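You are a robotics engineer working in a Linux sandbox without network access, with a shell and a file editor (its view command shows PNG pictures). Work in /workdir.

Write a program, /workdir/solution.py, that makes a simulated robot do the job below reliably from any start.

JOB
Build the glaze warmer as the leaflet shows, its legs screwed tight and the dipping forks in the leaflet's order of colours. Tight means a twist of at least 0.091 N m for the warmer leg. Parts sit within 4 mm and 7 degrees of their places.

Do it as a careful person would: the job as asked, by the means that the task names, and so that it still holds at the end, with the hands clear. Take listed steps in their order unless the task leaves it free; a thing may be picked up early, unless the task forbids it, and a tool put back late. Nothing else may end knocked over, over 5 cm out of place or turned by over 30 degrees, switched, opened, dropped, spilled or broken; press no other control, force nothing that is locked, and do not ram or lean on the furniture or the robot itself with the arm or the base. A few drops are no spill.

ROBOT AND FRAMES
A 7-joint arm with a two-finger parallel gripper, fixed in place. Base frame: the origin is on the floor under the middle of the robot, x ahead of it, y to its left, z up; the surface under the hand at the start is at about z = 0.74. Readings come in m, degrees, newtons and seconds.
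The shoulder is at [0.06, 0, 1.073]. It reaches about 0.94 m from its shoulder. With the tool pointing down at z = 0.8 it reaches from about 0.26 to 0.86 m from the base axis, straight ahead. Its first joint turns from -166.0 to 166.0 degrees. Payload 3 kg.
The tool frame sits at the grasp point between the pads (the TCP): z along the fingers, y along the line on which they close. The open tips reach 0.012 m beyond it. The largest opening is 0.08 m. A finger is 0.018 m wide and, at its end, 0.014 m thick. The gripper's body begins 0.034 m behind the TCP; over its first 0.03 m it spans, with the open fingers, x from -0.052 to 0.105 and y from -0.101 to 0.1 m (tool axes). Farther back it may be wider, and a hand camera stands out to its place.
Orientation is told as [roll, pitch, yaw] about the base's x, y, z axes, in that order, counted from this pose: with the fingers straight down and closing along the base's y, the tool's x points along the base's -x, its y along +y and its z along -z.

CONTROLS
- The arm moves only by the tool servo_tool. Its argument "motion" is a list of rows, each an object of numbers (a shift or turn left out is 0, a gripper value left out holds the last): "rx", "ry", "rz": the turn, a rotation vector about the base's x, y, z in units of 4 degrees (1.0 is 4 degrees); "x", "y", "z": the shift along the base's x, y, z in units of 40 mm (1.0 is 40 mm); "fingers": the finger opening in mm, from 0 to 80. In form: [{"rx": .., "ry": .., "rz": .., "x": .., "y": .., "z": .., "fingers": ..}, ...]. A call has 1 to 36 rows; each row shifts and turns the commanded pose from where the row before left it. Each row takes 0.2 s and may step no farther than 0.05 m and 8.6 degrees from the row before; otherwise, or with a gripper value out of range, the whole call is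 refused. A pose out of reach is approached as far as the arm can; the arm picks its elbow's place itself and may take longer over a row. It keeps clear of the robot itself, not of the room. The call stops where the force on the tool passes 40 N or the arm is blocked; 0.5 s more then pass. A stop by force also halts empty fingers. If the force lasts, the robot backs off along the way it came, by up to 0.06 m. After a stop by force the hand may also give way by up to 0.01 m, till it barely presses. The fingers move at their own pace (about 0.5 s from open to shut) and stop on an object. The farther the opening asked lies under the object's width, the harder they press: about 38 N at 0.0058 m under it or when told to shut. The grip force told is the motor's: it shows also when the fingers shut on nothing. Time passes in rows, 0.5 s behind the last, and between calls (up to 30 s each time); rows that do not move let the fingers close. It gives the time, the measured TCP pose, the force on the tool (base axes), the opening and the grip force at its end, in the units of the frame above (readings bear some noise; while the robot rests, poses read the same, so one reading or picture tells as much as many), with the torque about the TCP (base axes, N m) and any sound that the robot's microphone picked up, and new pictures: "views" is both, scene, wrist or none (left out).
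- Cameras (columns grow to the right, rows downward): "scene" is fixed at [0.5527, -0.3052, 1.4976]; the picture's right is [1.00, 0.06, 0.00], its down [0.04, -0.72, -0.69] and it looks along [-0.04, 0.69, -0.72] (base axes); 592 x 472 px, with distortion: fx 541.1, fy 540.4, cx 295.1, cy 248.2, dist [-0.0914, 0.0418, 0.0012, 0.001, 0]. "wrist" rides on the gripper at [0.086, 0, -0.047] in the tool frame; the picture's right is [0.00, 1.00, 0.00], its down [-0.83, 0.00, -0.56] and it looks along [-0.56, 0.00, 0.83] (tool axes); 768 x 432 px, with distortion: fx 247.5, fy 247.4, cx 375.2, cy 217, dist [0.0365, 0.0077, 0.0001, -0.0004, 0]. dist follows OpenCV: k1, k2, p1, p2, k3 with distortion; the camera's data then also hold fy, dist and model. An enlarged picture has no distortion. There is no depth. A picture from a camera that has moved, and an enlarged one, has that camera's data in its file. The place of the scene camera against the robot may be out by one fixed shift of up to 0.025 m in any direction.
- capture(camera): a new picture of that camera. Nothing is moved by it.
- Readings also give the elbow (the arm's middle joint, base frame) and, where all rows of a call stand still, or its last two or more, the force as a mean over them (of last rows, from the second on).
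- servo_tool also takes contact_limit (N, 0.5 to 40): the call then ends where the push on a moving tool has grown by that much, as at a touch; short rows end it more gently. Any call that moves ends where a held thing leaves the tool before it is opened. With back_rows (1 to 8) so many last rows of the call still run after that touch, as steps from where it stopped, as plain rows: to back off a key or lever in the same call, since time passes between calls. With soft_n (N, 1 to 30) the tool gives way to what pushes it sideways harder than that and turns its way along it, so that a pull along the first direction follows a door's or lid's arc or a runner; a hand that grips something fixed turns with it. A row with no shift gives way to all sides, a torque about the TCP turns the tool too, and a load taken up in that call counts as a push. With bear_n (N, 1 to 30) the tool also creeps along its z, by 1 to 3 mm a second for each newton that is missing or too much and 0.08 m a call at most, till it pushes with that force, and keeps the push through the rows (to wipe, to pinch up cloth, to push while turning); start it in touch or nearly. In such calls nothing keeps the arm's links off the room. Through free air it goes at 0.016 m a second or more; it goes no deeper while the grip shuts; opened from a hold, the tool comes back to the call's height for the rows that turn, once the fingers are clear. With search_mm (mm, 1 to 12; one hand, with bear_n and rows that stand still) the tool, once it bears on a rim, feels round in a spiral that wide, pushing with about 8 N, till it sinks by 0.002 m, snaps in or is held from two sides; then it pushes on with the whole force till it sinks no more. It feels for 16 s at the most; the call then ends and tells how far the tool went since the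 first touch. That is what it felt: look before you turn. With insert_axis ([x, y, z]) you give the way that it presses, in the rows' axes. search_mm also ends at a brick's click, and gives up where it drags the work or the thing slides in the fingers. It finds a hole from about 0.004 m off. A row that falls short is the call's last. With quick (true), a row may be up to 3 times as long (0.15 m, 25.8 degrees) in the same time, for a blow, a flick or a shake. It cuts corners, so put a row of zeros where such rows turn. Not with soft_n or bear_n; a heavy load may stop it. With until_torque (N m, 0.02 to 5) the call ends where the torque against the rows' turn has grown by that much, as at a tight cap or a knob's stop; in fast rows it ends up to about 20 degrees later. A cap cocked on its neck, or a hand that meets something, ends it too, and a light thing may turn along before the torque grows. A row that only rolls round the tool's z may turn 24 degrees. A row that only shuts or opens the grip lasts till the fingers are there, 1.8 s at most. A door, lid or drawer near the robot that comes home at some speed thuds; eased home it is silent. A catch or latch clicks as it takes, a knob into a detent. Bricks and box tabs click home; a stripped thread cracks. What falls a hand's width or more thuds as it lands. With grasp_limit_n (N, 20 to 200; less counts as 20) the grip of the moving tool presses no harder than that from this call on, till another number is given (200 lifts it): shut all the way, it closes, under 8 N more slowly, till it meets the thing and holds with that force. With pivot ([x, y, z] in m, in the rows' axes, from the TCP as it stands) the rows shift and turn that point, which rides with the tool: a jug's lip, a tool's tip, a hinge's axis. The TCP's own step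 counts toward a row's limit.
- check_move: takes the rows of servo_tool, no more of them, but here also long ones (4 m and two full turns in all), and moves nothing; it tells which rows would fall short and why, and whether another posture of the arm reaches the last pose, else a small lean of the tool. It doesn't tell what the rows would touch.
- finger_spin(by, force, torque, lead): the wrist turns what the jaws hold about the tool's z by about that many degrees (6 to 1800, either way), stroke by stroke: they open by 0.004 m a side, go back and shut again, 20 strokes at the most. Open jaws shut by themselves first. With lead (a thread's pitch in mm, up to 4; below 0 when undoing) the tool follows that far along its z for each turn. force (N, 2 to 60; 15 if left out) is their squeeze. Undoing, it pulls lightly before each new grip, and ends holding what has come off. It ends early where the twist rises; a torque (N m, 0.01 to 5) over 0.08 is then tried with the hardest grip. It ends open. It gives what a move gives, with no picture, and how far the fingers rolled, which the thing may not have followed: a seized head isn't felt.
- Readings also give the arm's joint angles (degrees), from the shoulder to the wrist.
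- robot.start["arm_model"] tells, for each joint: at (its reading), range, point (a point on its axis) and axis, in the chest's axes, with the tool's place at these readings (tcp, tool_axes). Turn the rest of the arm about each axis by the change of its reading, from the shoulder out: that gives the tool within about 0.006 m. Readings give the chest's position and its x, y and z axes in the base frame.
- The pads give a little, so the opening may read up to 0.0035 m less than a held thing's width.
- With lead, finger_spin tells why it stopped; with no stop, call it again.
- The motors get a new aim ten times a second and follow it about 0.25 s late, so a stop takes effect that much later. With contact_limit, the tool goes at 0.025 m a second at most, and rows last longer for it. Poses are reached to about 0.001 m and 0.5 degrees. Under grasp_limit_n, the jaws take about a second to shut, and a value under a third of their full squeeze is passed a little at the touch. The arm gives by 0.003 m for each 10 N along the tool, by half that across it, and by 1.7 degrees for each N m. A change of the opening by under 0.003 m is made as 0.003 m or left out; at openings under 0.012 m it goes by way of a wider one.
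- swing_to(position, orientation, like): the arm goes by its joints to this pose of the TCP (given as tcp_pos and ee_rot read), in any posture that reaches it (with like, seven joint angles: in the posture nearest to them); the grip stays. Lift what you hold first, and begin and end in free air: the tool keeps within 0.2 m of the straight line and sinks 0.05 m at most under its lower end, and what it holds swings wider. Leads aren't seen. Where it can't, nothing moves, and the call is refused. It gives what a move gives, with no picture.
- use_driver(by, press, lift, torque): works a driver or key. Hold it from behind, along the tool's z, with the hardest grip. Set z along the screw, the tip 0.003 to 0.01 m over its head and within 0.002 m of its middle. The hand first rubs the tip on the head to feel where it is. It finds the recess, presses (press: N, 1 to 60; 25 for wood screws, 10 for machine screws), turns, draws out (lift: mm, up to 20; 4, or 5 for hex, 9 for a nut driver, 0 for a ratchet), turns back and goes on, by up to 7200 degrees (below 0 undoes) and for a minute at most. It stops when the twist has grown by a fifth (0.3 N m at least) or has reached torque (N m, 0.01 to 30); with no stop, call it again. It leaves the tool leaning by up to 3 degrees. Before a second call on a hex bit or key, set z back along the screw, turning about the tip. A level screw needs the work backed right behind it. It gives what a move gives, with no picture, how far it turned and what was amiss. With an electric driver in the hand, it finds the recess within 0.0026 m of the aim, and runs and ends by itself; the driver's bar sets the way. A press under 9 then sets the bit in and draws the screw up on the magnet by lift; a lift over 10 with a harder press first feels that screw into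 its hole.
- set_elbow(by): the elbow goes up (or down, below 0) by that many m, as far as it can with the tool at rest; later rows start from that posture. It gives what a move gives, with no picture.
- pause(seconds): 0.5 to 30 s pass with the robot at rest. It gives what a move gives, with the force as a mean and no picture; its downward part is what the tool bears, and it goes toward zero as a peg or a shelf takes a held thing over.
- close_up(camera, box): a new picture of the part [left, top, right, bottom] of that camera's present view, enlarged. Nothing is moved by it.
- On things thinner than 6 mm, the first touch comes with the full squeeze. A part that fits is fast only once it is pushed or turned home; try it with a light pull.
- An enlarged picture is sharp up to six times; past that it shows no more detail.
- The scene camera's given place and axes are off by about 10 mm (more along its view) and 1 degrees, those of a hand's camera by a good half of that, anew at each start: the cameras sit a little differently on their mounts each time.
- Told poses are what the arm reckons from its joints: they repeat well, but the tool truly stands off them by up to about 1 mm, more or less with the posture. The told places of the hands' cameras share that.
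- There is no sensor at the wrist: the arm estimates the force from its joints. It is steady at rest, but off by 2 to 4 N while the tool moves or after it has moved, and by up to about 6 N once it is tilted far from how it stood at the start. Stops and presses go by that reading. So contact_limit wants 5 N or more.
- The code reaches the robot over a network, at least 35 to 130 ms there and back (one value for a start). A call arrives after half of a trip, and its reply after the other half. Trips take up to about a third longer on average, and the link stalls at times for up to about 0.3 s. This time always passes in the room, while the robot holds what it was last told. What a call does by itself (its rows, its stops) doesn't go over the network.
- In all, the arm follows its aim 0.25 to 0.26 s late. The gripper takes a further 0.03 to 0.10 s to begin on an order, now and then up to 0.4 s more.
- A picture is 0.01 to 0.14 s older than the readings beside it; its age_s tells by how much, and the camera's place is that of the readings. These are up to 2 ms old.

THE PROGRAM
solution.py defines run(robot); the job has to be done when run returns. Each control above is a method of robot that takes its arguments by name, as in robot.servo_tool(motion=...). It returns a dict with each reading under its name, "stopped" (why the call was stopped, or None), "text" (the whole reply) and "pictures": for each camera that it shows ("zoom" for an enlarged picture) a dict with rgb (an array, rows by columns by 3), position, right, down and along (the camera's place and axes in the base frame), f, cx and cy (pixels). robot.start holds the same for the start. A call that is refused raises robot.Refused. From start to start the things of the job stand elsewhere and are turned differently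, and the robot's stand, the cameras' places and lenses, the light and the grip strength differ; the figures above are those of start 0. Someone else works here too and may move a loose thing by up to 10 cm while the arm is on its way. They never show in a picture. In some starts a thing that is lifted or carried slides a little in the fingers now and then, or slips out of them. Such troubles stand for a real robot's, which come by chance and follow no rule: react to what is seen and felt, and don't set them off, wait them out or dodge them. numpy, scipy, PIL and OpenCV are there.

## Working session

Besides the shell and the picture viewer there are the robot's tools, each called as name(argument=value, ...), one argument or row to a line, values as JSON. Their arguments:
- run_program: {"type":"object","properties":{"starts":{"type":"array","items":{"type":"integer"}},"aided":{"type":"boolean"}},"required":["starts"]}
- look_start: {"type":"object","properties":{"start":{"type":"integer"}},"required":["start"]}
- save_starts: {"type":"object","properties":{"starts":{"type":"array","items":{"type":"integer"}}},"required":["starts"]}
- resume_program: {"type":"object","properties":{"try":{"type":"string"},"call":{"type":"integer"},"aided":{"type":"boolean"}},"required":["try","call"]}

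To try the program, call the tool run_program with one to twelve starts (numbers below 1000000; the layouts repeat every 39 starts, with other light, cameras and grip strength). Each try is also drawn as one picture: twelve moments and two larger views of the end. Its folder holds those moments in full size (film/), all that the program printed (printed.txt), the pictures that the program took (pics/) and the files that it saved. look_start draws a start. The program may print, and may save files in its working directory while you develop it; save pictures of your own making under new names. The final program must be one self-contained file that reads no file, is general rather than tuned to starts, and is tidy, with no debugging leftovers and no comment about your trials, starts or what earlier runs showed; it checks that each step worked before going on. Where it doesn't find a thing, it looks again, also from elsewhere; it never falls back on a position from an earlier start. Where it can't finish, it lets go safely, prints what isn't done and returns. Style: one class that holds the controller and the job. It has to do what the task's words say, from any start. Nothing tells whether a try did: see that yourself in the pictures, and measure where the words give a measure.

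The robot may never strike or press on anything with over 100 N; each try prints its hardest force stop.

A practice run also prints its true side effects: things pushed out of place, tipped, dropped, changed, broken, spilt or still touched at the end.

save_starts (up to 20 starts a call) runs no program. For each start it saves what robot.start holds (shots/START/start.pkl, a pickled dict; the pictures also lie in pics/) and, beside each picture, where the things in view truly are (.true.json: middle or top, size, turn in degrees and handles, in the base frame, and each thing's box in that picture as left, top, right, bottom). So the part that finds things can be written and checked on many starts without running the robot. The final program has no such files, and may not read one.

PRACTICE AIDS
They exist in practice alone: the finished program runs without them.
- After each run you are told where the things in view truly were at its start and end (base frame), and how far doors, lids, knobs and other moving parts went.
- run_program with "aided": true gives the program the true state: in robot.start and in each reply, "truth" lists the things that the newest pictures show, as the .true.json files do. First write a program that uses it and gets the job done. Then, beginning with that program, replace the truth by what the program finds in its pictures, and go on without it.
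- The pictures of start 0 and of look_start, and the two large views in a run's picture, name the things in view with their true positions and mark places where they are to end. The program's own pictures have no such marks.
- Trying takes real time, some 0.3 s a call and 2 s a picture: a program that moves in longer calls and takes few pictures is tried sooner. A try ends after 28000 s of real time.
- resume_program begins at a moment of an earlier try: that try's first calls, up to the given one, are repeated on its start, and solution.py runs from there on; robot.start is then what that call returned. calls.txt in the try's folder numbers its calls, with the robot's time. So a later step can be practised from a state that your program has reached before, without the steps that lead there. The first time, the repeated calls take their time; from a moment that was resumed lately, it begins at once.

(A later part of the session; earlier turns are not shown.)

run_program(
  starts=[103,104,106,109,110,111,112,113,114,117,118,119],
)

```text
start 103: the program ran to its end; ended at 891 s after 359 calls; force stops 1, the hardest at 40 N; side effects: none; picture: runs/031_start103/film.png
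truly, at the start (base frame, m): warmer base middle [0.418, 0.38, 0.758], turned -45.0 degrees; candle holder middle [0.303, 0.544, 0.759], turned -7.0 degrees; tealight middle [0.248, 0.588, 0.758], turned -45.0 degrees; wind screen middle [0.202, 0.711, 0.766], turned 48.0 degrees; top plate middle [0.34, 0.658, 0.766], turned -45.0 degrees; glaze pot middle [0.744, 0.291, 0.775], turned -47.0 degrees; glaze pot lid middle [0.474, 0.561, 0.765], turned 130.0 degrees; dip cup middle [0.594, 0.258, 0.767], turned -45.0 degrees; dip cup middle [0.677, 0.18, 0.767], turned -131.0 degrees; blue dipping fork middle [0.584, 0.133, 0.811], turned -45.0 degrees; green dipping fork middle [0.521, 0.197, 0.811], turned -45.0 degrees; yellow dipping fork middle [0.616, 0.101, 0.811], turned -45.0 degrees; pink dipping fork middle [0.553, 0.165, 0.811], turned -45.0 degrees; warmer leg middle [0.142, 0.581, 0.798], turned -45.0 degrees; warmer leg middle [0.174, 0.549, 0.798], turned -45.0 degrees; warmer leg middle [0.205, 0.517, 0.798], turned -45.0 degrees
truly, at the end (base frame, m): warmer base middle [0.417, 0.378, 0.758], turned -45.0 degrees; top plate middle [0.392, 0.403, 0.829], turned -45.0 degrees; glaze pot middle [0.361, 0.434, 0.842], turned -45.0 degrees; glaze pot lid middle [0.379, 0.416, 0.877], turned 105.0 degrees; dip cup middle [0.456, 0.291, 0.776], turned 171.0 degrees; dip cup middle [0.505, 0.34, 0.776], turned -136.0 degrees; blue dipping fork middle [0.404, 0.33, 0.83], turned 0.0 degrees; green dipping fork middle [0.424, 0.35, 0.83], turned 0.0 degrees; yellow dipping fork middle [0.443, 0.37, 0.83], turned -9.0 degrees; pink dipping fork middle [0.464, 0.39, 0.83], turned -20.0 degrees; warmer leg middle [0.317, 0.417, 0.799], turned 15.0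 degrees; warmer leg middle [0.378, 0.478, 0.799], turned -20.0 degrees; warmer leg middle [0.378, 0.356, 0.799], turned -26.0 degrees; warmer leg middle [0.439, 0.417, 0.799], turned -27.0 degrees; beech work board middle [0.457, 0.418, 0.745], turned -45.0 degrees; fork block middle [0.569, 0.148, 0.781], turned -45.0 degrees

start 104: the program ran to its end; ended at 913 s after 361 calls; force stops 0; side effects: none; picture: runs/031_start104/film.png
truly, at the start (base frame, m): warmer base middle [0.467, 0.347, 0.758], turned -46.0 degrees; candle holder middle [0.352, 0.501, 0.759], turned -46.0 degrees; tealight middle [0.298, 0.556, 0.758], turned -46.0 degrees; wind screen middle [0.218, 0.654, 0.766], turned 19.0 degrees; top plate middle [0.391, 0.626, 0.766], turned -46.0 degrees; glaze pot middle [0.77, 0.271, 0.775], turned 158.0 degrees; glaze pot lid middle [0.551, 0.472, 0.765], turned -121.0 degrees; dip cup middle [0.643, 0.225, 0.767], turned -46.0 degrees; dip cup middle [0.738, 0.115, 0.767], turned 20.0 degrees; blue dipping fork middle [0.632, 0.1, 0.811], turned -46.0 degrees; green dipping fork middle [0.569, 0.164, 0.811], turned -46.0 degrees; yellow dipping fork middle [0.664, 0.067, 0.811], turned -46.0 degrees; pink dipping fork middle [0.601, 0.132, 0.811], turned -46.0 degrees; warmer leg middle [0.192, 0.55, 0.798], turned -46.0 degrees; warmer leg middle [0.224, 0.518, 0.798], turned -46.0 degrees; warmer leg middle [0.255, 0.486, 0.798], turned -46.0 degrees
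truly, at the end (base frame, m): warmer base middle [0.465, 0.346, 0.758], turned -45.0 degrees; top plate middle [0.44, 0.372, 0.829], turned -45.0 degrees; glaze pot middle [0.409, 0.404, 0.842], turned -45.0 degrees; glaze pot lid middle [0.426, 0.386, 0.877], turned 83.0 degrees; dip cup middle [0.504, 0.259, 0.776], turned 159.0 degrees; dip cup middle [0.552, 0.306, 0.776], turned -45.0 degrees; blue dipping fork middle [0.452, 0.299, 0.83], turned -1.0 degrees; green dipping fork middle [0.472, 0.319, 0.83], turned -11.0 degrees; yellow dipping fork middle [0.492, 0.339, 0.83], turned -20.0 degrees; pink dipping fork middle [0.512, 0.359, 0.83], turned -11.0 degrees; warmer leg middle [0.365, 0.385, 0.799], turned 6.0 degrees; warmer leg middle [0.426, 0.446, 0.799], turned -14.0 degrees; warmer leg middle [0.426, 0.324, 0.799], turned -17.0 degrees; warmer leg middle [0.487, 0.385, 0.799], turned -18.0 degrees; beech work board middle [0.507, 0.386, 0.745], turned -46.0 degrees; fork block middle [0.617, 0.116, 0.781], turned -46.0 degrees

start 106: the program ran to its end; ended at 891 s after 356 calls; force stops 0; side effects: none; picture: runs/031_start106/film.png
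truly, at the start (base frame, m): warmer base middle [0.458, 0.428, 0.758], turned -44.0 degrees; candle holder middle [0.34, 0.578, 0.759], turned -44.0 degrees; tealight middle [0.284, 0.633, 0.758], turned -44.0 degrees; wind screen middle [0.225, 0.69, 0.766], turned -44.0 degrees; top plate middle [0.375, 0.705, 0.766], turned -44.0 degrees; glaze pot middle [0.819, 0.302, 0.775], turned -51.0 degrees; glaze pot lid middle [0.515, 0.607, 0.765], turned 0.0 degrees; dip cup middle [0.686, 0.269, 0.767], turned 95.0 degrees; dip cup middle [0.748, 0.181, 0.767], turned 145.0 degrees; blue dipping fork middle [0.628, 0.184, 0.811], turned -44.0 degrees; green dipping fork middle [0.564, 0.247, 0.811], turned -44.0 degrees; yellow dipping fork middle [0.66, 0.152, 0.811], turned -44.0 degrees; pink dipping fork middle [0.596, 0.215, 0.811], turned -44.0 degrees; warmer leg middle [0.178, 0.625, 0.798], turned -44.0 degrees; warmer leg middle [0.21, 0.593, 0.798], turned -44.0 degrees; warmer leg middle [0.243, 0.562, 0.798], turned -44.0 degrees
truly, at the end (base frame, m): warmer base middle [0.458, 0.427, 0.758], turned -44.0 degrees; top plate middle [0.432, 0.453, 0.829], turned -45.0 degrees; glaze pot middle [0.402, 0.484, 0.842], turned -45.0 degrees; glaze pot lid middle [0.419, 0.466, 0.877], turned -25.0 degrees; dip cup middle [0.498, 0.34, 0.776], turned 49.0 degrees; dip cup middle [0.546, 0.389, 0.776], turned 151.0 degrees; blue dipping fork middle [0.444, 0.38, 0.83], turned 0.0 degrees; green dipping fork middle [0.464, 0.4, 0.83], turned 1.0 degrees; yellow dipping fork middle [0.484, 0.42, 0.83], turned -9.0 degrees; pink dipping fork middle [0.504, 0.44, 0.83], turned -21.0 degrees; warmer leg middle [0.358, 0.465, 0.799], turned 12.0 degrees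; warmer leg middle [0.418, 0.527, 0.799], turned -19.0 degrees; warmer leg middle [0.419, 0.405, 0.799], turned -26.0 degrees; warmer leg middle [0.479, 0.466, 0.799], turned -27.0 degrees; beech work board middle [0.496, 0.467, 0.745], turned -44.0 degrees; fork block middle [0.612, 0.199, 0.781], turned -44.0 degrees

start 109: the program ran to its end; ended at 902 s after 356 calls; force stops 0; side effects: none; picture: runs/031_start109/film.png
truly, at the start (base frame, m): warmer base middle [0.499, 0.456, 0.758], turned -45.0 degrees; candle holder middle [0.377, 0.598, 0.759], turned 38.0 degrees; tealight middle [0.343, 0.685, 0.758], turned 136.0 degrees; wind screen middle [0.25, 0.759, 0.766], turned 159.0 degrees; top plate middle [0.419, 0.734, 0.766], turned -45.0 degrees; glaze pot middle [0.775, 0.383, 0.775], turned 106.0 degrees; glaze pot lid middle [0.659, 0.52, 0.765], turned 161.0 degrees; dip cup middle [0.675, 0.336, 0.767], turned -45.0 degrees; dip cup middle [0.709, 0.263, 0.767], turned -38.0 degrees; blue dipping fork middle [0.666, 0.21, 0.811], turned -45.0 degrees; green dipping fork middle [0.603, 0.274, 0.811], turned -45.0 degrees; yellow dipping fork middle [0.698, 0.179, 0.811], turned -45.0 degrees; pink dipping fork middle [0.635, 0.242, 0.811], turned -45.0 degrees; warmer leg middle [0.221, 0.656, 0.798], turned -45.0 degrees; warmer leg middle [0.253, 0.624, 0.798], turned -45.0 degrees; warmer leg middle [0.285, 0.592, 0.798], turned -45.0 degrees
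truly, at the end (base frame, m): warmer base middle [0.499, 0.456, 0.758], turned -45.0 degrees; top plate middle [0.473, 0.481, 0.829], turned -46.0 degrees; glaze pot middle [0.443, 0.513, 0.842], turned -45.0 degrees; glaze pot lid middle [0.46, 0.496, 0.877], turned 165.0 degrees; dip cup middle [0.537, 0.368, 0.776], turned 170.0 degrees; dip cup middle [0.586, 0.416, 0.776], turned -62.0 degrees; blue dipping fork middle [0.484, 0.408, 0.83], turned -1.0 degrees; green dipping fork middle [0.505, 0.428, 0.83], turned 0.0 degrees; yellow dipping fork middle [0.524, 0.448, 0.83], turned -21.0 degrees; pink dipping fork middle [0.545, 0.467, 0.83], turned -22.0 degrees; warmer leg middle [0.399, 0.495, 0.799], turned 11.0 degrees; warmer leg middle [0.46, 0.434, 0.799], turned -28.0 degrees; warmer leg middle [0.521, 0.495, 0.799], turned -12.0 degrees; beech work board middle [0.538, 0.495, 0.745], turned -45.0 degrees; fork block middle [0.651, 0.226, 0.781], turned -45.0 degrees; leg block middle [0.269, 0.608, 0.758], turned -45.0 degrees

start 110: the program ran to its end; ended at 957 s after 389 calls; force stops 0; side effects: none; picture: runs/031_start110/film.png
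truly, at the start (base frame, m): warmer base middle [0.552, 0.375, 0.758], turned -46.0 degrees; candle holder middle [0.438, 0.529, 0.759], turned -46.0 degrees; tealight middle [0.376, 0.564, 0.758], turned 13.0 degrees; wind screen middle [0.322, 0.699, 0.766], turned 49.0 degrees; top plate middle [0.477, 0.654, 0.766], turned -46.0 degrees; glaze pot middle [0.854, 0.285, 0.775], turned 105.0 degrees; glaze pot lid middle [0.674, 0.452, 0.765], turned 116.0 degrees; dip cup middle [0.743, 0.22, 0.767], turned -25.0 degrees; dip cup middle [0.836, 0.123, 0.767], turned -137.0 degrees; blue dipping fork middle [0.716, 0.126, 0.811], turned -46.0 degrees; green dipping fork middle [0.653, 0.191, 0.811], turned -46.0 degrees; yellow dipping fork middle [0.747, 0.094, 0.811], turned -46.0 degrees; pink dipping fork middle [0.684, 0.159, 0.811], turned -46.0 degrees; warmer leg middle [0.278, 0.579, 0.798], turned -46.0 degrees; warmer leg middle [0.309, 0.547, 0.798], turned -46.0 degrees; warmer leg middle [0.34, 0.515, 0.798], turned -46.0 degrees
truly, at the end (base frame, m): warmer base middle [0.551, 0.374, 0.758], turned -46.0 degrees; top plate middle [0.527, 0.4, 0.829], turned -46.0 degrees; glaze pot middle [0.497, 0.433, 0.842], turned -48.0 degrees; glaze pot lid middle [0.513, 0.414, 0.877], turned 88.0 degrees; dip cup middle [0.589, 0.286, 0.776], turned -121.0 degrees; dip cup middle [0.639, 0.335, 0.776], turned 57.0 degrees; blue dipping fork middle [0.538, 0.328, 0.83], turned 8.0 degrees; green dipping fork middle [0.558, 0.347, 0.83], turned -2.0 degrees; yellow dipping fork middle [0.578, 0.367, 0.83], turned -21.0 degrees; pink dipping fork middle [0.598, 0.387, 0.83], turned -11.0 degrees; warmer leg middle [0.451, 0.414, 0.799], turned 18.0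 degrees; warmer leg middle [0.511, 0.353, 0.799], turned -17.0 degrees; warmer leg middle [0.573, 0.413, 0.799], turned -17.0 degrees; beech work board middle [0.592, 0.413, 0.745], turned -46.0 degrees; fork block middle [0.7, 0.143, 0.781], turned -46.0 degrees; leg block middle [0.325, 0.531, 0.758], turned -46.0 degrees
#165 tealight is not where it was (lift 0 way 0) | #250 detour pot

start 111: the program ran to its end; ended at 954 s after 376 calls; force stops 0; side effects: none; picture: runs/031_start111/film.png
truly, at the start (base frame, m): warmer base middle [0.499, 0.449, 0.758], turned -46.0 degrees; candle holder middle [0.386, 0.604, 0.759], turned -46.0 degrees; tealight middle [0.332, 0.66, 0.758], turned -46.0 degrees; wind screen middle [0.294, 0.784, 0.766], turned -69.0 degrees; top plate middle [0.426, 0.729, 0.766], turned -46.0 degrees; glaze pot middle [0.868, 0.328, 0.775], turned 152.0 degrees; glaze pot lid middle [0.628, 0.514, 0.765], turned 32.0 degrees; dip cup middle [0.792, 0.255, 0.767], turned -146.0 degrees; dip cup middle [0.709, 0.391, 0.767], turned 34.0 degrees; blue dipping fork middle [0.66, 0.199, 0.811], turned -46.0 degrees; green dipping fork middle [0.598, 0.264, 0.811], turned -46.0 degrees; yellow dipping fork middle [0.691, 0.166, 0.811], turned -46.0 degrees; pink dipping fork middle [0.629, 0.232, 0.811], turned -46.0 degrees; warmer leg middle [0.226, 0.656, 0.798], turned -46.0 degrees; warmer leg middle [0.257, 0.623, 0.798], turned -46.0 degrees; warmer leg middle [0.288, 0.59, 0.798], turned -46.0 degrees
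truly, at the end (base frame, m): warmer base middle [0.497, 0.447, 0.758], turned -46.0 degrees; top plate middle [0.472, 0.472, 0.829], turned -46.0 degrees; glaze pot middle [0.443, 0.503, 0.842], turned -46.0 degrees; glaze pot lid middle [0.46, 0.485, 0.877], turned 15.0 degrees; dip cup middle [0.585, 0.406, 0.776], turned 28.0 degrees; dip cup middle [0.535, 0.359, 0.776], turned -52.0 degrees; blue dipping fork middle [0.483, 0.4, 0.83], turned 6.0 degrees; green dipping fork middle [0.503, 0.42, 0.83], turned 7.0 degrees; yellow dipping fork middle [0.523, 0.438, 0.83], turned -13.0 degrees; pink dipping fork middle [0.544, 0.458, 0.83], turned -22.0 degrees; warmer leg middle [0.398, 0.488, 0.799], turned 10.0 degrees; warmer leg middle [0.46, 0.548, 0.799], turned -6.0 degrees; warmer leg middle [0.458, 0.426, 0.799], turned -15.0 degrees; warmer leg middle [0.52, 0.486, 0.799], turned -17.0 degrees; beech work board middle [0.539, 0.487, 0.745], turned -46.0 degrees; fork block middle [0.645, 0.215, 0.781], turned -46.0 degrees
#247 detour pot

start 112: the program ran to its end; ended at 939 s after 379 calls; force stops 0; side effects: none; picture: runs/031_start112/film.png
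truly, at the start (base frame, m): warmer base middle [0.461, 0.348, 0.758], turned -46.0 degrees; candle holder middle [0.346, 0.501, 0.759], turned -46.0 degrees; tealight middle [0.282, 0.701, 0.758], turned -60.0 degrees; wind screen middle [0.21, 0.644, 0.766], turned 59.0 degrees; top plate middle [0.384, 0.627, 0.766], turned -46.0 degrees; glaze pot middle [0.765, 0.26, 0.775], turned 162.0 degrees; glaze pot lid middle [0.607, 0.449, 0.765], turned -27.0 degrees; dip cup middle [0.611, 0.227, 0.767], turned -13.0 degrees; dip cup middle [0.733, 0.127, 0.767], turned 146.0 degrees; blue dipping fork middle [0.626, 0.1, 0.811], turned -46.0 degrees; green dipping fork middle [0.563, 0.165, 0.811], turned -46.0 degrees; yellow dipping fork middle [0.657, 0.068, 0.811], turned -46.0 degrees; pink dipping fork middle [0.594, 0.132, 0.811], turned -46.0 degrees; warmer leg middle [0.185, 0.551, 0.798], turned -46.0 degrees; warmer leg middle [0.217, 0.518, 0.798], turned -46.0 degrees; warmer leg middle [0.248, 0.486, 0.798], turned -46.0 degrees
truly, at the end (base frame, m): warmer base middle [0.461, 0.346, 0.758], turned -45.0 degrees; top plate middle [0.436, 0.371, 0.829], turned -46.0 degrees; glaze pot middle [0.405, 0.402, 0.842], turned -45.0 degrees; glaze pot lid middle [0.423, 0.385, 0.877], turned 154.0 degrees; dip cup middle [0.5, 0.258, 0.776], turned -69.0 degrees; dip cup middle [0.549, 0.306, 0.776], turned 150.0 degrees; blue dipping fork middle [0.446, 0.3, 0.83], turned 6.0 degrees; green dipping fork middle [0.466, 0.319, 0.83], turned -2.0 degrees; yellow dipping fork middle [0.486, 0.338, 0.83], turned -20.0 degrees; pink dipping fork middle [0.507, 0.358, 0.83], turned -11.0 degrees; warmer leg middle [0.423, 0.446, 0.799], turned -12.0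 degrees; warmer leg middle [0.422, 0.325, 0.799], turned -19.0 degrees; warmer leg middle [0.483, 0.385, 0.799], turned -16.0 degrees; beech work board middle [0.5, 0.386, 0.745], turned -46.0 degrees; fork block middle [0.61, 0.117, 0.781], turned -46.0 degrees; leg block middle [0.229, 0.501, 0.758], turned -46.0 degrees
#213 search plate | #270 lid is not where it was (lift 0 way 0) | #306 search blue fork | #324 search green fork | #342 search yellow fork | #360 search pink fork | #369 doubt cup 0.51 1

start 113: the program ran to its end; ended at 919 s after 352 calls; force stops 0; side effects: none; picture: runs/031_start113/film.png
truly, at the start (base frame, m): warmer base middle [0.499, 0.244, 0.758], turned -45.0 degrees; candle holder middle [0.35, 0.445, 0.759], turned -172.0 degrees; tealight middle [0.315, 0.581, 0.758], turned -102.0 degrees; wind screen middle [0.269, 0.509, 0.766], turned -45.0 degrees; top plate middle [0.419, 0.522, 0.766], turned -45.0 degrees; glaze pot middle [0.802, 0.145, 0.775], turned -45.0 degrees; glaze pot lid middle [0.622, 0.367, 0.765], turned -84.0 degrees; dip cup middle [0.675, 0.124, 0.767], turned -45.0 degrees; dip cup middle [0.723, 0.057, 0.767], turned 110.0 degrees; blue dipping fork middle [0.666, -0.002, 0.811], turned -45.0 degrees; green dipping fork middle [0.603, 0.062, 0.811], turned -45.0 degrees; yellow dipping fork middle [0.698, -0.034, 0.811], turned -45.0 degrees; pink dipping fork middle [0.635, 0.03, 0.811], turned -45.0 degrees; warmer leg middle [0.221, 0.444, 0.798], turned -45.0 degrees; warmer leg middle [0.253, 0.412, 0.798], turned -45.0 degrees; warmer leg middle [0.285, 0.38, 0.798], turned -45.0 degrees
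truly, at the end (base frame, m): warmer base middle [0.496, 0.242, 0.758], turned -44.0 degrees; top plate middle [0.47, 0.267, 0.829], turned -45.0 degrees; glaze pot middle [0.439, 0.298, 0.842], turned -44.0 degrees; glaze pot lid middle [0.457, 0.281, 0.877], turned -78.0 degrees; dip cup middle [0.537, 0.156, 0.776], turned 161.0 degrees; dip cup middle [0.584, 0.204, 0.776], turned 95.0 degrees; blue dipping fork middle [0.482, 0.194, 0.83], turned 0.0 degrees; green dipping fork middle [0.502, 0.215, 0.83], turned -20.0 degrees; yellow dipping fork middle [0.521, 0.235, 0.83], turned -20.0 degrees; pink dipping fork middle [0.542, 0.254, 0.83], turned 0.0 degrees; warmer leg middle [0.396, 0.28, 0.799], turned 11.0 degrees; warmer leg middle [0.458, 0.22, 0.799], turned -29.0 degrees; warmer leg middle [0.518, 0.282, 0.799], turned -44.0 degrees; beech work board middle [0.538, 0.283, 0.745], turned -45.0 degrees; fork block middle [0.651, 0.013, 0.781], turned -45.0 degrees; leg block middle [0.27, 0.395, 0.758], turned -45.0 degrees
#235 cup slid [ 0.  1. -1.] [-0.  1.  0.] sh0.69 lift 77 way 1 | #237 cup slid [0. 1. 1.] [-0. -0.  0.] sh0.69 lift 32 way 202

start 114: the program ran to its end; ended at 969 s after 394 calls; force stops 0; side effects: none; picture: runs/031_start114/film.png
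truly, at the start (base frame, m): warmer base middle [0.571, 0.384, 0.758], turned -47.0 degrees; candle holder middle [0.429, 0.557, 0.759], turned -93.0 degrees; tealight middle [0.402, 0.626, 0.758], turned -131.0 degrees; wind screen middle [0.33, 0.682, 0.766], turned -134.0 degrees; top plate middle [0.503, 0.665, 0.766], turned -47.0 degrees; glaze pot middle [0.885, 0.265, 0.775], turned 110.0 degrees; glaze pot lid middle [0.733, 0.462, 0.765], turned -67.0 degrees; dip cup middle [0.73, 0.237, 0.767], turned -110.0 degrees; dip cup middle [0.845, 0.15, 0.767], turned 67.0 degrees; blue dipping fork middle [0.729, 0.132, 0.811], turned -47.0 degrees; green dipping fork middle [0.668, 0.198, 0.811], turned -47.0 degrees; yellow dipping fork middle [0.759, 0.099, 0.811], turned -47.0 degrees; pink dipping fork middle [0.698, 0.165, 0.811], turned -47.0 degrees; warmer leg middle [0.302, 0.596, 0.798], turned -47.0 degrees; warmer leg middle [0.333, 0.562, 0.798], turned -47.0 degrees; warmer leg middle [0.363, 0.529, 0.798], turned -47.0 degrees
truly, at the end (base frame, m): warmer base middle [0.569, 0.383, 0.758], turned -47.0 degrees; top plate middle [0.544, 0.409, 0.829], turned -47.0 degrees; glaze pot middle [0.515, 0.442, 0.842], turned -48.0 degrees; glaze pot lid middle [0.532, 0.422, 0.877], turned -97.0 degrees; dip cup middle [0.606, 0.293, 0.776], turned 148.0 degrees; dip cup middle [0.656, 0.341, 0.776], turned -110.0 degrees; blue dipping fork middle [0.553, 0.336, 0.83], turned 4.0 degrees; green dipping fork middle [0.573, 0.355, 0.83], turned -6.0 degrees; yellow dipping fork middle [0.594, 0.374, 0.83], turned -25.0 degrees; pink dipping fork middle [0.615, 0.393, 0.83], turned -15.0 degrees; warmer leg middle [0.471, 0.425, 0.799], turned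 12.0 degrees; warmer leg middle [0.533, 0.484, 0.799], turned -19.0 degrees; warmer leg middle [0.53, 0.362, 0.799], turned -23.0 degrees; warmer leg middle [0.592, 0.421, 0.799], turned -21.0 degrees; beech work board middle [0.612, 0.421, 0.745], turned -47.0 degrees; fork block middle [0.714, 0.148, 0.781], turned -47.0 degrees
#224 search cup | #247 detour pot | #258 pot slid [-1. -2.  4.] [-0. -1. -0.] sh0.85 lift 27 way 93 | #290 lid slipped out of the fingers (lift 133 way 182)

start 117: the program ran to its end; ended at 904 s after 366 calls; force stops 0; side effects: none; picture: runs/031_start117/film.png
truly, at the start (base frame, m): warmer base middle [0.499, 0.315, 0.758], turned -45.0 degrees; candle holder middle [0.382, 0.467, 0.759], turned -45.0 degrees; tealight middle [0.247, 0.596, 0.758], turned 162.0 degrees; wind screen middle [0.304, 0.683, 0.766], turned 21.0 degrees; top plate middle [0.419, 0.593, 0.766], turned -45.0 degrees; glaze pot middle [0.795, 0.229, 0.775], turned -35.0 degrees; glaze pot lid middle [0.651, 0.349, 0.765], turned 73.0 degrees; dip cup middle [0.652, 0.195, 0.767], turned -73.0 degrees; dip cup middle [0.746, 0.124, 0.767], turned -45.0 degrees; blue dipping fork middle [0.666, 0.069, 0.811], turned -45.0 degrees; green dipping fork middle [0.603, 0.133, 0.811], turned -45.0 degrees; yellow dipping fork middle [0.698, 0.037, 0.811], turned -45.0 degrees; pink dipping fork middle [0.635, 0.101, 0.811], turned -45.0 degrees; warmer leg middle [0.221, 0.514, 0.798], turned -45.0 degrees; warmer leg middle [0.253, 0.483, 0.798], turned -45.0 degrees; warmer leg middle [0.285, 0.451, 0.798], turned -45.0 degrees
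truly, at the end (base frame, m): warmer base middle [0.499, 0.314, 0.758], turned -45.0 degrees; wind screen middle [0.459, 0.352, 0.782], turned -4.0 degrees; top plate middle [0.474, 0.34, 0.829], turned -45.0 degrees; glaze pot middle [0.443, 0.371, 0.842], turned -45.0 degrees; glaze pot lid middle [0.461, 0.354, 0.877], turned 108.0 degrees; dip cup middle [0.539, 0.226, 0.776], turned -129.0 degrees; dip cup middle [0.587, 0.274, 0.776], turned -61.0 degrees; blue dipping fork middle [0.486, 0.268, 0.83], turned -1.0 degrees; green dipping fork middle [0.505, 0.288, 0.83], turned -10.0 degrees; yellow dipping fork middle [0.525, 0.307, 0.83], turned -10.0 degrees; pink dipping fork middle [0.545, 0.327, 0.83], turned -10.0 degrees; warmer leg middle [0.399, 0.352, 0.799], turned 18.0 degrees; warmer leg middle [0.46, 0.292, 0.799], turned -23.0 degrees; warmer leg middle [0.521, 0.352, 0.799], turned -21.0 degrees; beech work board middle [0.538, 0.354, 0.745], turned -45.0 degrees; fork block middle [0.651, 0.085, 0.781], turned -45.0 degrees
#265 lid is not where it was (lift 0 way 0)

start 118: the program ran to its end; ended at 949 s after 375 calls; force stops 0; side effects: none; picture: runs/031_start118/film.png
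truly, at the start (base frame, m): warmer base middle [0.481, 0.389, 0.758], turned 132.0 degrees; candle holder middle [0.296, 0.723, 0.759], turned 1.0 degrees; tealight middle [0.305, 0.616, 0.758], turned -64.0 degrees; wind screen middle [0.234, 0.668, 0.766], turned -147.0 degrees; top plate middle [0.419, 0.663, 0.766], turned -45.0 degrees; glaze pot middle [0.748, 0.37, 0.775], turned -53.0 degrees; glaze pot lid middle [0.614, 0.506, 0.765], turned -70.0 degrees; dip cup middle [0.674, 0.244, 0.767], turned -121.0 degrees; dip cup middle [0.844, 0.228, 0.767], turned 160.0 degrees; blue dipping fork middle [0.666, 0.14, 0.811], turned -45.0 degrees; green dipping fork middle [0.603, 0.203, 0.811], turned -45.0 degrees; yellow dipping fork middle [0.698, 0.108, 0.811], turned -45.0 degrees; pink dipping fork middle [0.635, 0.171, 0.811], turned -45.0 degrees; warmer leg middle [0.221, 0.585, 0.798], turned -45.0 degrees; warmer leg middle [0.253, 0.553, 0.798], turned -45.0 degrees; warmer leg middle [0.285, 0.521, 0.798], turned -45.0 degrees
truly, at the end (base frame, m): warmer base middle [0.479, 0.387, 0.758], turned 132.0 degrees; wind screen middle [0.516, 0.345, 0.782], turned 176.0 degrees; top plate middle [0.502, 0.36, 0.829], turned 132.0 degrees; glaze pot middle [0.532, 0.328, 0.842], turned 132.0 degrees; glaze pot lid middle [0.515, 0.347, 0.877], turned -68.0 degrees; dip cup middle [0.443, 0.477, 0.776], turned 0.0 degrees; dip cup middle [0.392, 0.431, 0.776], turned 131.0 degrees; blue dipping fork middle [0.494, 0.432, 0.83], turned 6.0 degrees; green dipping fork middle [0.473, 0.414, 0.83], turned -3.0 degrees; yellow dipping fork middle [0.452, 0.394, 0.83], turned -13.0 degrees; pink dipping fork middle [0.431, 0.376, 0.83], turned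 -25.0 degrees; warmer leg middle [0.455, 0.35, 0.799], turned 12.0 degrees; warmer leg middle [0.519, 0.407, 0.799], turned -17.0 degrees; warmer leg middle [0.512, 0.285, 0.799], turned -27.0 degrees; warmer leg middle [0.576, 0.343, 0.799], turned -26.0 degrees; beech work board middle [0.537, 0.424, 0.745], turned -45.0 degrees
#165 tealight is not where it was (lift 0 way 0) | #235 cup slid [ 3.  0. -0.] [ 0.  1. -0.] sh0.75 lift 31 way 332 | #362 doubt cup 0.96 5 | #364 doubt pot 0.54 4 | #364 doubt pot 0.58 6

start 119: the program ran to its end; ended at 954 s after 365 calls; force stops 0; side effects: none; picture: runs/031_start119/film.png
truly, at the start (base frame, m): warmer base middle [0.53, 0.343, 0.758], turned -48.0 degrees; candle holder middle [0.402, 0.51, 0.759], turned 125.0 degrees; tealight middle [0.368, 0.558, 0.758], turned -48.0 degrees; wind screen middle [0.33, 0.683, 0.766], turned 26.0 degrees; top plate middle [0.463, 0.624, 0.766], turned -48.0 degrees; glaze pot middle [0.816, 0.248, 0.775], turned 55.0 degrees; glaze pot lid middle [0.606, 0.472, 0.765], turned 146.0 degrees; dip cup middle [0.671, 0.21, 0.767], turned -28.0 degrees; dip cup middle [0.826, 0.117, 0.767], turned -45.0 degrees; blue dipping fork middle [0.687, 0.089, 0.811], turned -48.0 degrees; green dipping fork middle [0.626, 0.156, 0.811], turned -48.0 degrees; yellow dipping fork middle [0.717, 0.056, 0.811], turned -48.0 degrees; pink dipping fork middle [0.656, 0.123, 0.811], turned -48.0 degrees; warmer leg middle [0.262, 0.555, 0.798], turned -48.0 degrees; warmer leg middle [0.293, 0.522, 0.798], turned -48.0 degrees; warmer leg middle [0.323, 0.489, 0.798], turned -48.0 degrees
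truly, at the end (base frame, m): warmer base middle [0.53, 0.342, 0.758], turned -48.0 degrees; top plate middle [0.506, 0.37, 0.829], turned -48.0 degrees; glaze pot middle [0.477, 0.402, 0.842], turned -49.0 degrees; glaze pot lid middle [0.494, 0.383, 0.877], turned -13.0 degrees; dip cup middle [0.566, 0.253, 0.776], turned -86.0 degrees; dip cup middle [0.616, 0.298, 0.776], turned 136.0 degrees; blue dipping fork middle [0.515, 0.297, 0.83], turned 3.0 degrees; green dipping fork middle [0.536, 0.316, 0.83], turned -6.0 degrees; yellow dipping fork middle [0.556, 0.334, 0.83], turned -14.0 degrees; pink dipping fork middle [0.577, 0.354, 0.83], turned -14.0 degrees; warmer leg middle [0.433, 0.386, 0.799], turned 12.0 degrees; warmer leg middle [0.497, 0.444, 0.799], turned -20.0 degrees; warmer leg middle [0.491, 0.322, 0.799], turned -30.0 degrees; warmer leg middle [0.554, 0.38, 0.799], turned -28.0 degrees; beech work board middle [0.571, 0.38, 0.745], turned -48.0 degrees; fork block middle [0.672, 0.106, 0.781], turned -48.0 degrees
#148 holder is not where it was (lift 0 way 0)
```

```bash
cd /workdir; grep -n "STOP" runs/031_start103/log.txt | grep -v "touch\|torque asked" | cut -c1-330 | head; echo; grep -n -B6 -A6 "search_mm" runs/031_start112/log.txt | cut -c1-260 | sed -n 1,60p
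```

```text
62:   #38 t78 servo_tool 6 {'contact_limit': 7} -> [439.5 419.1 814.9] [0.0, 0.1, 127.8] F[-0.6, 0.4, 2.0] T[-0.13, -0.06, 0.06] w15.5 STOP stopped in row 6: the force on the tool changed by as much as was asked; the commanded pose now lies on the row's line, as far along as the tool got
110:   #68 t209 servo_tool 6 {'contact_limit': 7} -> [377.9 357.1 815.2] [-0.2, 0.1, 128.1] F[0.8, -0.6, 1.3] T[-0.01, 0.15, 0.02] w15.5 STOP stopped in row 5: the force on the tool changed by as much as was asked; the commanded pose now lies on the row's line, as far along as the tool got
158:   #98 t341 servo_tool 6 {'contact_limit': 7} -> [378.2 477.8 814.9] [-0.3, -0.1, 136.0] F[-0.2, -0.2, 1.6] T[-0.05, 0.19, -0.09] w15.5 STOP stopped in row 6: the force on the tool changed by as much as was asked; the commanded pose now lies on the row's line, as far along as the tool got
206:   #128 t472 servo_tool 6 {'contact_limit': 7} -> [316.7 417.1 814.8] [0.0, 0.0, 138.5] F[-0.7, -0.5, 1.3] T[0.05, 0.0, 0.01] w15.5 STOP stopped in row 6: the force on the tool changed by as much as was asked; the commanded pose now lies on the row's line, as far along as the tool got
255:   #159 t606 servo_tool 1 {} -> [376.9 417.4 778.8] [-0.1, 0.0, 45.8] F[-1.0, 0.1, 3.8] T[-0.23, 0.13, -0.03] w51.7 STOP stopped in row 1: the force on the tool passed its limit at 40 N (the readings are from after the stop); the commanded pose is now the measured one
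285:   #177 t629 servo_tool 8 {'contact_limit': 7} -> [376.  415.6 789.8] [-0.1, 0.2, 45.8] F[-0.1, 0.3, 2.2] T[-0.03, 0.07, -0.01] w36.4 STOP stopped in row 8: the force on the tool changed by as much as was asked; the commanded pose now lies on the row's line, as far along as the tool got
311:   #193 t655 servo_tool 17 {'contact_limit': 7} -> [377.4 417.2 792.2] [0.2, -0.1, 46.1] F[-0.8, 0.1, 1.5] T[0.08, -0.02, -0.11] w54.2 STOP stopped in row 17: the force on the tool changed by as much as was asked; the commanded pose now lies on the row's line, as far along as the tool got
337:   #209 t677 servo_tool 11 {'contact_limit': 7} -> [347.1 385.1 830.7] [0.0, -0.2, 135.7] F[0.4, 0.2, -0.1] T[0.08, 0.05, -0.14] w24.8 STOP stopped in row 11: the force on the tool changed by as much as was asked; the commanded pose now lies on the row's line, as far along as the tool got
366:   #226 t704 servo_tool 9 {'contact_limit': 7} -> [455.1 292.1 793.7] [0.0, 5.0, -53.7] F[0.3, -0.7, 0.8] T[0.04, 0.18, -0.01] w51.9 STOP stopped in row 9: the force on the tool changed by as much as was asked; the commanded pose now lies on the row's line, as far along as the tool got
421:   #260 t751 servo_tool 13 {'contact_limit': 7} -> [376.2 416.6 856.8] [0.3, -0.1, 12.1] F[-0.2, 0.3, 0.8] T[-0.04, 0.04, -0.08] w74.8 STOP stopped in row 13: the force on the tool changed by as much as was asked; the commanded pose now lies on the row's line, as far along as the tool got

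342-   #211 close_up {'camera': 'wrist', 'box': [0, 22, 691, 410]}
343-  grip share 0.99 [  0.03 -41.11   0.63] axis [0.1  0.03]
344-  support base n 0 share 0.00 shift [0. 0. 0.] dyaw 0.00; held-seat [-0.53  0.05 26.05] lean 0.35
345-  goal [391.23 356.65 831.75]
346-   #212 t686 servo_tool 4 {'contact_limit': 7} -> [391.3 356.4 845.2] [0.3, 0.3, 134.0] F[-0.7, -0.7, -3.1] T[-0.02, -0.12, 0.02] w24.7
347-   #213 t688 servo_tool 11 {'contact_limit': 7} -> [391.6 356.4 839.4] [0.2, 0.2, 134.2] F[1.0, -0.6, -1.0] T[-0.17, 0.15, 0.01] w24.7 STOP stopped in row 7: the force on the tool changed by as much as was asked; the commanded pose now lies on the row's li
348:   #214 t691 servo_tool 2 {'bear_n': 8, 'search_mm': 3, 'insert_axis': [0, 0, -1]} -> [391.6 355.4 830.8] [0.1, 0.2, 134.2] F[0.0, -0.4, -2.2] T[-0.18, -0.14, -0.06] w24.7 STOP stopped in row 2: it sank and bears again, or is held from two sides; the comma
349-      TEXT mean force: [-0.36, -2.04, 1.38] | the tool went since the first touch: [-0.0001, -0.0005, -0.0084] | stopped in row 2: it sank and bears again, or is held from two sides; the commanded pose is now the measured one
350-   #215 t692 servo_tool 1 {} -> [391.6 355.4 830.8] [0.1, 0.2, 134.2] F[-0.2, -0.3, -2.3] T[-0.17, -0.13, -0.1] w31.7
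351-   #216 t693 servo_tool 2 {} -> [391.9 355.2 870.3] [0.1, 0.2, 134.2] F[1.3, -0.4, -3.8] T[-0.25, 0.14, -0.17] w31.7
352-   #217 close_up {'camera': 'wrist', 'box': [0, 0, 691, 389]}
353-  CONFIRM plate share 0.94 off [ 0.25 -0.54 -0.33] lean 0.2 dyaw -0.1 misfit 1.0
354-FIT cup real 520s
--
500-   #304 close_up {'camera': 'wrist', 'box': [107, 124, 653, 432]}
501-  grip share 0.98 [-1.48  1.83 93.99] axis [ 0.15 -0.12]
502-  support plate n 133 share 0.99 shift [ 0.23  0.35 -0.  ] dyaw 0.09; held-seat [-0.05  0.74 70.94] lean 0.25
503-  goal [445.35 298.86 869.96]
504-   #305 t832 servo_tool 4 {'contact_limit': 7} -> [445.8 298.2 927.4] [-0.1, -0.1, 44.3] F[1.6, 1.5, -1.7] T[-0.2, 0.02, -0.15] w13.0
505-   #306 t834 servo_tool 36 {'contact_limit': 7} -> [446.  298.4 923.1] [-0.1, -0.1, 44.3] F[-2.1, -0.7, 2.0] T[-0.16, -0.14, -0.21] w13.0 STOP stopped in row 7: the force on the tool changed by as much as was asked; the commanded pose now lies on the row's
506:   #307 t840 servo_tool 2 {'bear_n': 8, 'search_mm': 3, 'insert_axis': [0, 0, -1]} -> [445.8 298.6 868.1] [-0.8, -0.7, 44.4] F[-1.1, 0.2, 3.4] T[-0.15, -0.11, 0.01] w13.0 STOP stopped in row 2: it sank and bears again, or is held from two sides; the comman
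507-      TEXT mean force: [1.17, 0.23, 1.3] | the tool went since the first touch: [0.0003, 0.0002, -0.0551] | stopped in row 2: it sank and bears again, or is held from two sides; the commanded pose is now the measured one
508-   #308 t842 servo_tool 1 {} -> [445.6 298.6 868.3] [-0.9, -0.7, 44.4] F[-0.4, -0.3, -2.7] T[0.0, -0.25, -0.07] w20.0
509-   #309 t842 servo_tool 2 {} -> [446.1 298.5 921.8] [-0.8, -0.7, 44.3] F[1.3, 0.0, -3.2] T[-0.14, 0.08, -0.23] w20.0
510-   #310 close_up {'camera': 'wrist', 'box': [241, 151, 530, 314]}
511-  CONFIRM blue fork share 0.96 off [-0.51 -1.77 -1.1 ] lean 0.3 dyaw 0.0 misfit 2.1
512-FIT green fork real 627s
--
531-   #322 close_up {'camera': 'wrist', 'box': [111, 128, 651, 432]}
532-  grip share 0.98 [-2.76  1.13 93.19] axis [0.25 0.24]
533-  support plate n 82 share 0.96 shift [-0.06  0.34 -0.17] dyaw -0.02; held-seat [ 0.92 -0.2  70.  ] lean 0.37
534-  goal [463.38 317.1  869.  ]
535-   #323 t859 servo_tool 4 {'contact_limit': 7} -> [463.6 317.1 926.9] [-0.1, 0.1, 34.1] F[0.6, 0.2, -0.2] T[-0.2, 0.03, -0.05] w13.0
536-   #324 t861 servo_tool 36 {'contact_limit': 7} -> [464.6 317.7 921.1] [-0.1, 0.1, 34.2] F[-0.8, 0.6, 1.8] T[-0.28, -0.06, -0.27] w13.0 STOP stopped in row 10: the force on the tool changed by as much as was asked; the commanded pose now lies on the row's 
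537:   #325 t868 servo_tool 2 {'bear_n': 8, 'search_mm': 3, 'insert_axis': [0, 0, -1]} -> [465.6 318.2 867.1] [-0.1, 0.4, 33.8] F[-0.4, -0.1, 2.3] T[-0.19, 0.1, -0.12] w13.0 STOP stopped in row 2: it sank and bears again, or is held from two sides; the command
538-      TEXT mean force: [0.66, 0.33, 2.06] | the tool went since the first touch: [0.0013, 0.0009, -0.054] | stopped in row 2: it sank and bears again, or is held from two sides; the commanded pose is now the measured one
539-   #326 t870 servo_tool 1 {} -> [465.6 318.1 867. ] [-0.2, 0.4, 33.8] F[0.7, 0.5, -2.4] T[-0.25, -0.02, -0.16] w20.0
540-   #327 t871 servo_tool 2 {} -> [465.9 317.7 921.6] [-0.1, 0.3, 33.7] F[1.7, 0.4, -2.1] T[-0.21, 0.14, -0.18] w20.0
541-   #328 close_up {'camera': 'wrist', 'box': [240, 153, 526, 314]}
542-  CONFIRM green fork share 0.95 off [ 0.68 -0.34 -1.09] lean 0.2 dyaw 0.0 misfit 1.3
543-FIT yellow fork real 648s
--
562-   #340 close_up {'camera': 'wrist', 'box': [113, 128, 652, 432]}
563-  grip share 0.95 [-3.25  1.75 94.81] axis [0.33 0.18]
564-  support plate n 48 share 0.96 shift [-0.12  0.39 -0.05] dyaw 0.01; held-seat [ 1.03 -0.36 70.35] lean 0.53
565-  goal [482.87 336.26 870.75]
566-   #341 t887 servo_tool 4 {'contact_limit': 7} -> [482.7 336.3 927.8] [-0.3, 0.1, 34.1] F[0.5, 0.4, -3.3] T[-0.16, 0.07, -0.06] w13.0
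567-   #342 t889 servo_tool 36 {'contact_limit': 7} -> [482.9 336.5 923.2] [-0.3, 0.1, 34.1] F[0.0, -0.3, -1.4] T[-0.21, -0.07, -0.24] w13.0 STOP stopped in row 6: the force on the tool changed by as much as was asked; the commanded pose now lies on the row's 
568:   #343 t901 servo_tool 2 {'bear_n': 8, 'search_mm': 3, 'insert_axis': [0, 0, -1]} -> [486.  336.8 868.1] [-0.3, -0.8, 34.1] F[-1.5, -0.8, 2.1] T[-0.13, -0.06, -0.1] w13.0 STOP stopped in row 2: it sank and bears again, or is held from two sides; the comma
569-      TEXT mean force: [0.94, -0.06, 3.14] | the tool went since the first touch: [0.0033, 0.0007, -0.0546] | stopped in row 2: it sank and bears again, or is held from two sides; the commanded pose is now the measured one
570-   #344 t902 servo_tool 1 {} -> [485.9 336.8 868. ] [-0.3, -0.8, 34.1] F[-0.5, -0.7, -1.5] T[-0.13, -0.12, -0.1] w20.0
571-   #345 t904 servo_tool 2 {} -> [485.6 336.7 922.2] [-0.3, -0.9, 34.1] F[1.2, 0.4, -2.4] T[-0.09, -0.08, -0.3] w20.0
572-   #346 close_up {'camera': 'wrist', 'box': [240, 150, 528, 312]}
573-  CONFIRM yellow fork share 0.97 off [ 1.49 -0.67 -1.3 ] lean 0.1 dyaw 0.0 misfit 2.1
574-FIT pink fork real 672s
--
593-   #358 close_up {'camera': 'wrist', 'box': [109, 127, 652, 432]}
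594-  grip share 0.95 [-1.58  1.8  93.05] axis [0.22 0.08]
595-  support plate n 42 share 0.95 shift [-0.31  0.09  0.  ] dyaw -0.05; held-seat [-0.09  0.28 70.86] lean 0.20
596-  goal [504.89 356.12 869.04]
```

```bash
cd /workdir; sed -n 240,262p runs/031_start103/log.txt | cut -c1-230; grep -h "^CAL" runs/031_start1*/log.txt | cut -c1-200; sed -n 325,346p runs/031_start112/log.txt | cut -c1-230
```

```text
   #149 t592 servo_tool 1 {} -> [301.2 543.4 789.4] [0.0, 0.1, 80.0] F[1.0, 0.1, 1.4] T[0.01, 0.16, -0.01] w55.4
   #150 t594 servo_tool 5 {'contact_limit': 8} -> [301.8 543.7 770.4] [0.0, 0.0, 80.0] F[1.1, -0.2, 1.2] T[0.03, 0.16, 0.0] w55.4
   #151 t595 servo_tool 1 {} -> [301.6 543.3 770.2] [0.0, 0.1, 80.0] F[0.9, 0.0, 1.2] T[0.03, 0.12, -0.03] w44.8
   #152 t596 servo_tool 4 {} -> [301.7 543.4 782.6] [0.0, 0.1, 80.0] F[0.6, 0.4, -1.8] T[-0.05, 0.19, -0.15] w44.8
   #153 t598 servo_tool 4 {} -> [301.4 542.9 876.9] [0.0, 0.1, 80.0] F[0.2, 0.8, -1.4] T[-0.11, 0.06, -0.14] w44.8
   #154 close_up {'camera': 'wrist', 'box': [202, 208, 528, 391]}
  grip share 0.98 [-0.15 -0.25 19.58] axis [0.17 0.1 ]
  took True
   #155 t601 servo_tool 10 {} -> [377.7 418.5 802.2] [0.2, -0.2, 46.1] F[-0.5, 0.4, 1.2] T[-0.08, 0.15, -0.12] w44.8
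   #156 close_up {'camera': 'wrist', 'box': [171, 175, 559, 394]}
  grip share 0.98 [ 0.02 -0.8  19.87] axis [0.15 0.18]
  support base n 45 share 1.00 shift [ 0.   -1.76 -0.02] dyaw 0.04; held-seat [ 1.08  1.77 23.2 ] lean 0.35
  goal [376.62 416.73 779.  ]
   #157 t603 servo_tool 4 {'contact_limit': 7} -> [376. 417. 789.] [0.2, -0.1, 46.1] F[0.9, 0.3, -0.4] T[0.0, 0.18, -0.11] w44.8
   #158 t606 servo_tool 9 {'contact_limit': 7} -> [377.1 417.3 778.8] [0.0, -0.1, 46.1] F[-0.2, 1.8, 2.3] T[-0.1, 0.06, 0.01] w44.8
   #159 t606 servo_tool 1 {} -> [376.9 417.4 778.8] [-0.1, 0.0, 45.8] F[-1.0, 0.1, 3.8] T[-0.23, 0.13, -0.03] w51.7 STOP stopped in row 1: the force on the tool passed its limit at 40 N (the readings are from after the stop); the 
   #160 t607 servo_tool 1 {} -> [376.9 417.4 778.8] [-0.1, 0.0, 45.8] F[0.4, 1.1, 1.1] T[-0.16, 0.18, -0.02] w51.7
   #161 t608 servo_tool 2 {} -> [376.9 417.5 817.3] [-0.2, 0.0, 45.9] F[0.1, 0.3, -0.2] T[-0.01, 0.1, -0.04] w51.7
   #162 close_up {'camera': 'wrist', 'box': [244, 172, 487, 309]}
  CONFIRM holder share 0.98 off [0.64 0.35 0.02] lean 0.1 dyaw 0.0 misfit 0.7
FIT tealight real 437s
  plan tealight 2 pick [70. -0.  0.] put [45.95 -0.    0.  ] at z 20 odd 0 w 38
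  take tealight at [247.2 586.6 749.3] yaw 0.0 lean 0.0
CAL True mount [ 2.48  3.98 -0.23] [ 0.13  1.01 -0.3 ] base [377.6 417.6 766.1] yaw -44.6 lean 0.0 slate [140.2 135.5 129.9]
CAL True mount [-0.25  1.74  6.41] [-0.11  0.61 -0.33] base [429.9 387.3 764.8] yaw -45.6 lean 0.0 slate [115.6 122.4 127. ]
CAL True mount [ 1.2  -7.48 -2.93] [-0.09 -0.55  0.57] base [417.5 467.4 765.6] yaw -44.6 lean 0.0 slate [121.5 129.2 133.5]
CAL True mount [ -2.96  -1.77 -19.78] [ 0.11 -0.32  0.63] base [458.8 495.1 766.3] yaw -45.1 lean 0.0 slate [140.1 144.9 146.4]
CAL True mount [ 2.41 -2.94  1.38] [-0.16 -0.24  0.36] base [513.2 415.  765. ] yaw -45.8 lean 0.0 slate [130.9 129.7 128.2]
CAL True mount [ 2.33  3.71 -1.92] [ 0.28 -0.58  0.78] base [459.2 488.  764.8] yaw -46.5 lean 0.0 slate [121.5 133.9 141. ]
CAL True mount [ 0.52 -3.55 15.05] [-0.11 -0.85  0.12] base [420.7 387.5 766. ] yaw -46.1 lean 0.0 slate [120.9 115.4 110.4]
CAL True mount [-1.36 -1.8   5.13] [ 0.56  0.24 -0.35] base [459.9 280.7 765.1] yaw -44.7 lean 0.0 slate [127.7 129.9 132.5]
CAL True mount [-5.3  -2.21  4.89] [-0.3   0.56  0.08] base [533.6 423.5 765.4] yaw -47.7 lean 0.0 slate [121.2 125.4 126.6]
CAL True mount [ -0.28   2.   -10.  ] [ 0.24 -0.2   0.06] base [460.8 353.3 766. ] yaw -45.2 lean 0.0 slate [130.3 125.7 124.2]
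CAL True mount [-3.32  0.05 -4.2 ] [ 0.11 -0.51 -0.46] base [515.9 348.9 764.7] yaw 132.2 lean 0.0 slate [118.6 117.9 113.4]
CAL True mount [-1.9   2.87  8.07] [-0.2   0.57 -0.42] base [494.  383.  765.8] yaw -47.7 lean 0.0 slate [117.1 116.5 114. ]
  CONFIRM screen share 0.99 off [-0.12  0.7  -0.26] lean 0.2 dyaw -0.0 misfit 0.8
FIT plate real 507s
  plan plate 15 pick [133.69  -0.     0.  ] put [134.11  -0.     0.  ] at z 0 odd 0 w 26
  take plate at [369.3 639.2 769.3] yaw -46.3 lean 0.0
   #201 t670 servo_tool 2 {} -> [422.1 383.2 865.1] [0.3, -0.1, 43.7] F[1.3, 0.4, -4.0] T[-0.1, 0.1, -0.11] w59.5
   #202 t675 servo_tool 20 {} -> [338.  610.1 809.5] [0.0, -0.1, 134.0] F[0.9, -0.1, -1.4] T[-0.14, -0.01, -0.12] w35.6
   #203 close_up {'camera': 'wrist', 'box': [0, 19, 691, 408]}
  settle plate share 0.94 shift [-0.04 -1.04 -0.75]
   #204 t676 servo_tool 1 {} -> [338.8 608.9 790.4] [0.0, -0.1, 134.0] F[1.8, -0.8, -1.8] T[-0.1, 0.02, -0.12] w35.6
   #205 t678 servo_tool 6 {'contact_limit': 8} -> [338.5 607.9 768.6] [0.1, -0.1, 133.4] F[0.6, 0.5, -2.1] T[-0.12, -0.11, -0.15] w35.6
   #206 t679 servo_tool 1 {} -> [338.3 608.1 769. ] [0.1, -0.1, 133.6] F[-0.5, 0.4, -1.9] T[-0.07, -0.33, -0.14] w24.7
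   #207 t680 servo_tool 4 {} -> [338.1 607.8 780.9] [0.2, -0.1, 133.4] F[1.3, 0.7, -4.0] T[-0.25, 0.09, -0.26] w24.7
   #208 t682 servo_tool 3 {} -> [337.6 607.5 869. ] [-0.1, -0.2, 133.5] F[1.0, -0.3, -4.7] T[-0.09, 0.02, -0.16] w24.7
   #209 close_up {'camera': 'wrist', 'box': [0, 22, 691, 410]}
  grip share 0.96 [  0.04 -41.54   0.41] axis [-0.01  0.12]
  took True
   #210 t684 servo_tool 10 {} -> [390.7 356.7 857.8] [0.2, 0.4, 134.0] F[1.5, -0.1, -3.0] T[-0.12, 0.07, -0.18] w24.7
   #211 close_up {'camera': 'wrist', 'box': [0, 22, 691, 410]}
  grip share 0.99 [  0.03 -41.11   0.63] axis [0.1  0.03]
  support base n 0 share 0.00 shift [0. 0. 0.] dyaw 0.00; held-seat [-0.53  0.05 26.05] lean 0.35
  goal [391.23 356.65 831.75]
   #212 t686 servo_tool 4 {'contact_limit': 7} -> [391.3 356.4 845.2] [0.3, 0.3, 134.0] F[-0.7, -0.7, -3.1] T[-0.02, -0.12, 0.02] w24.7
```

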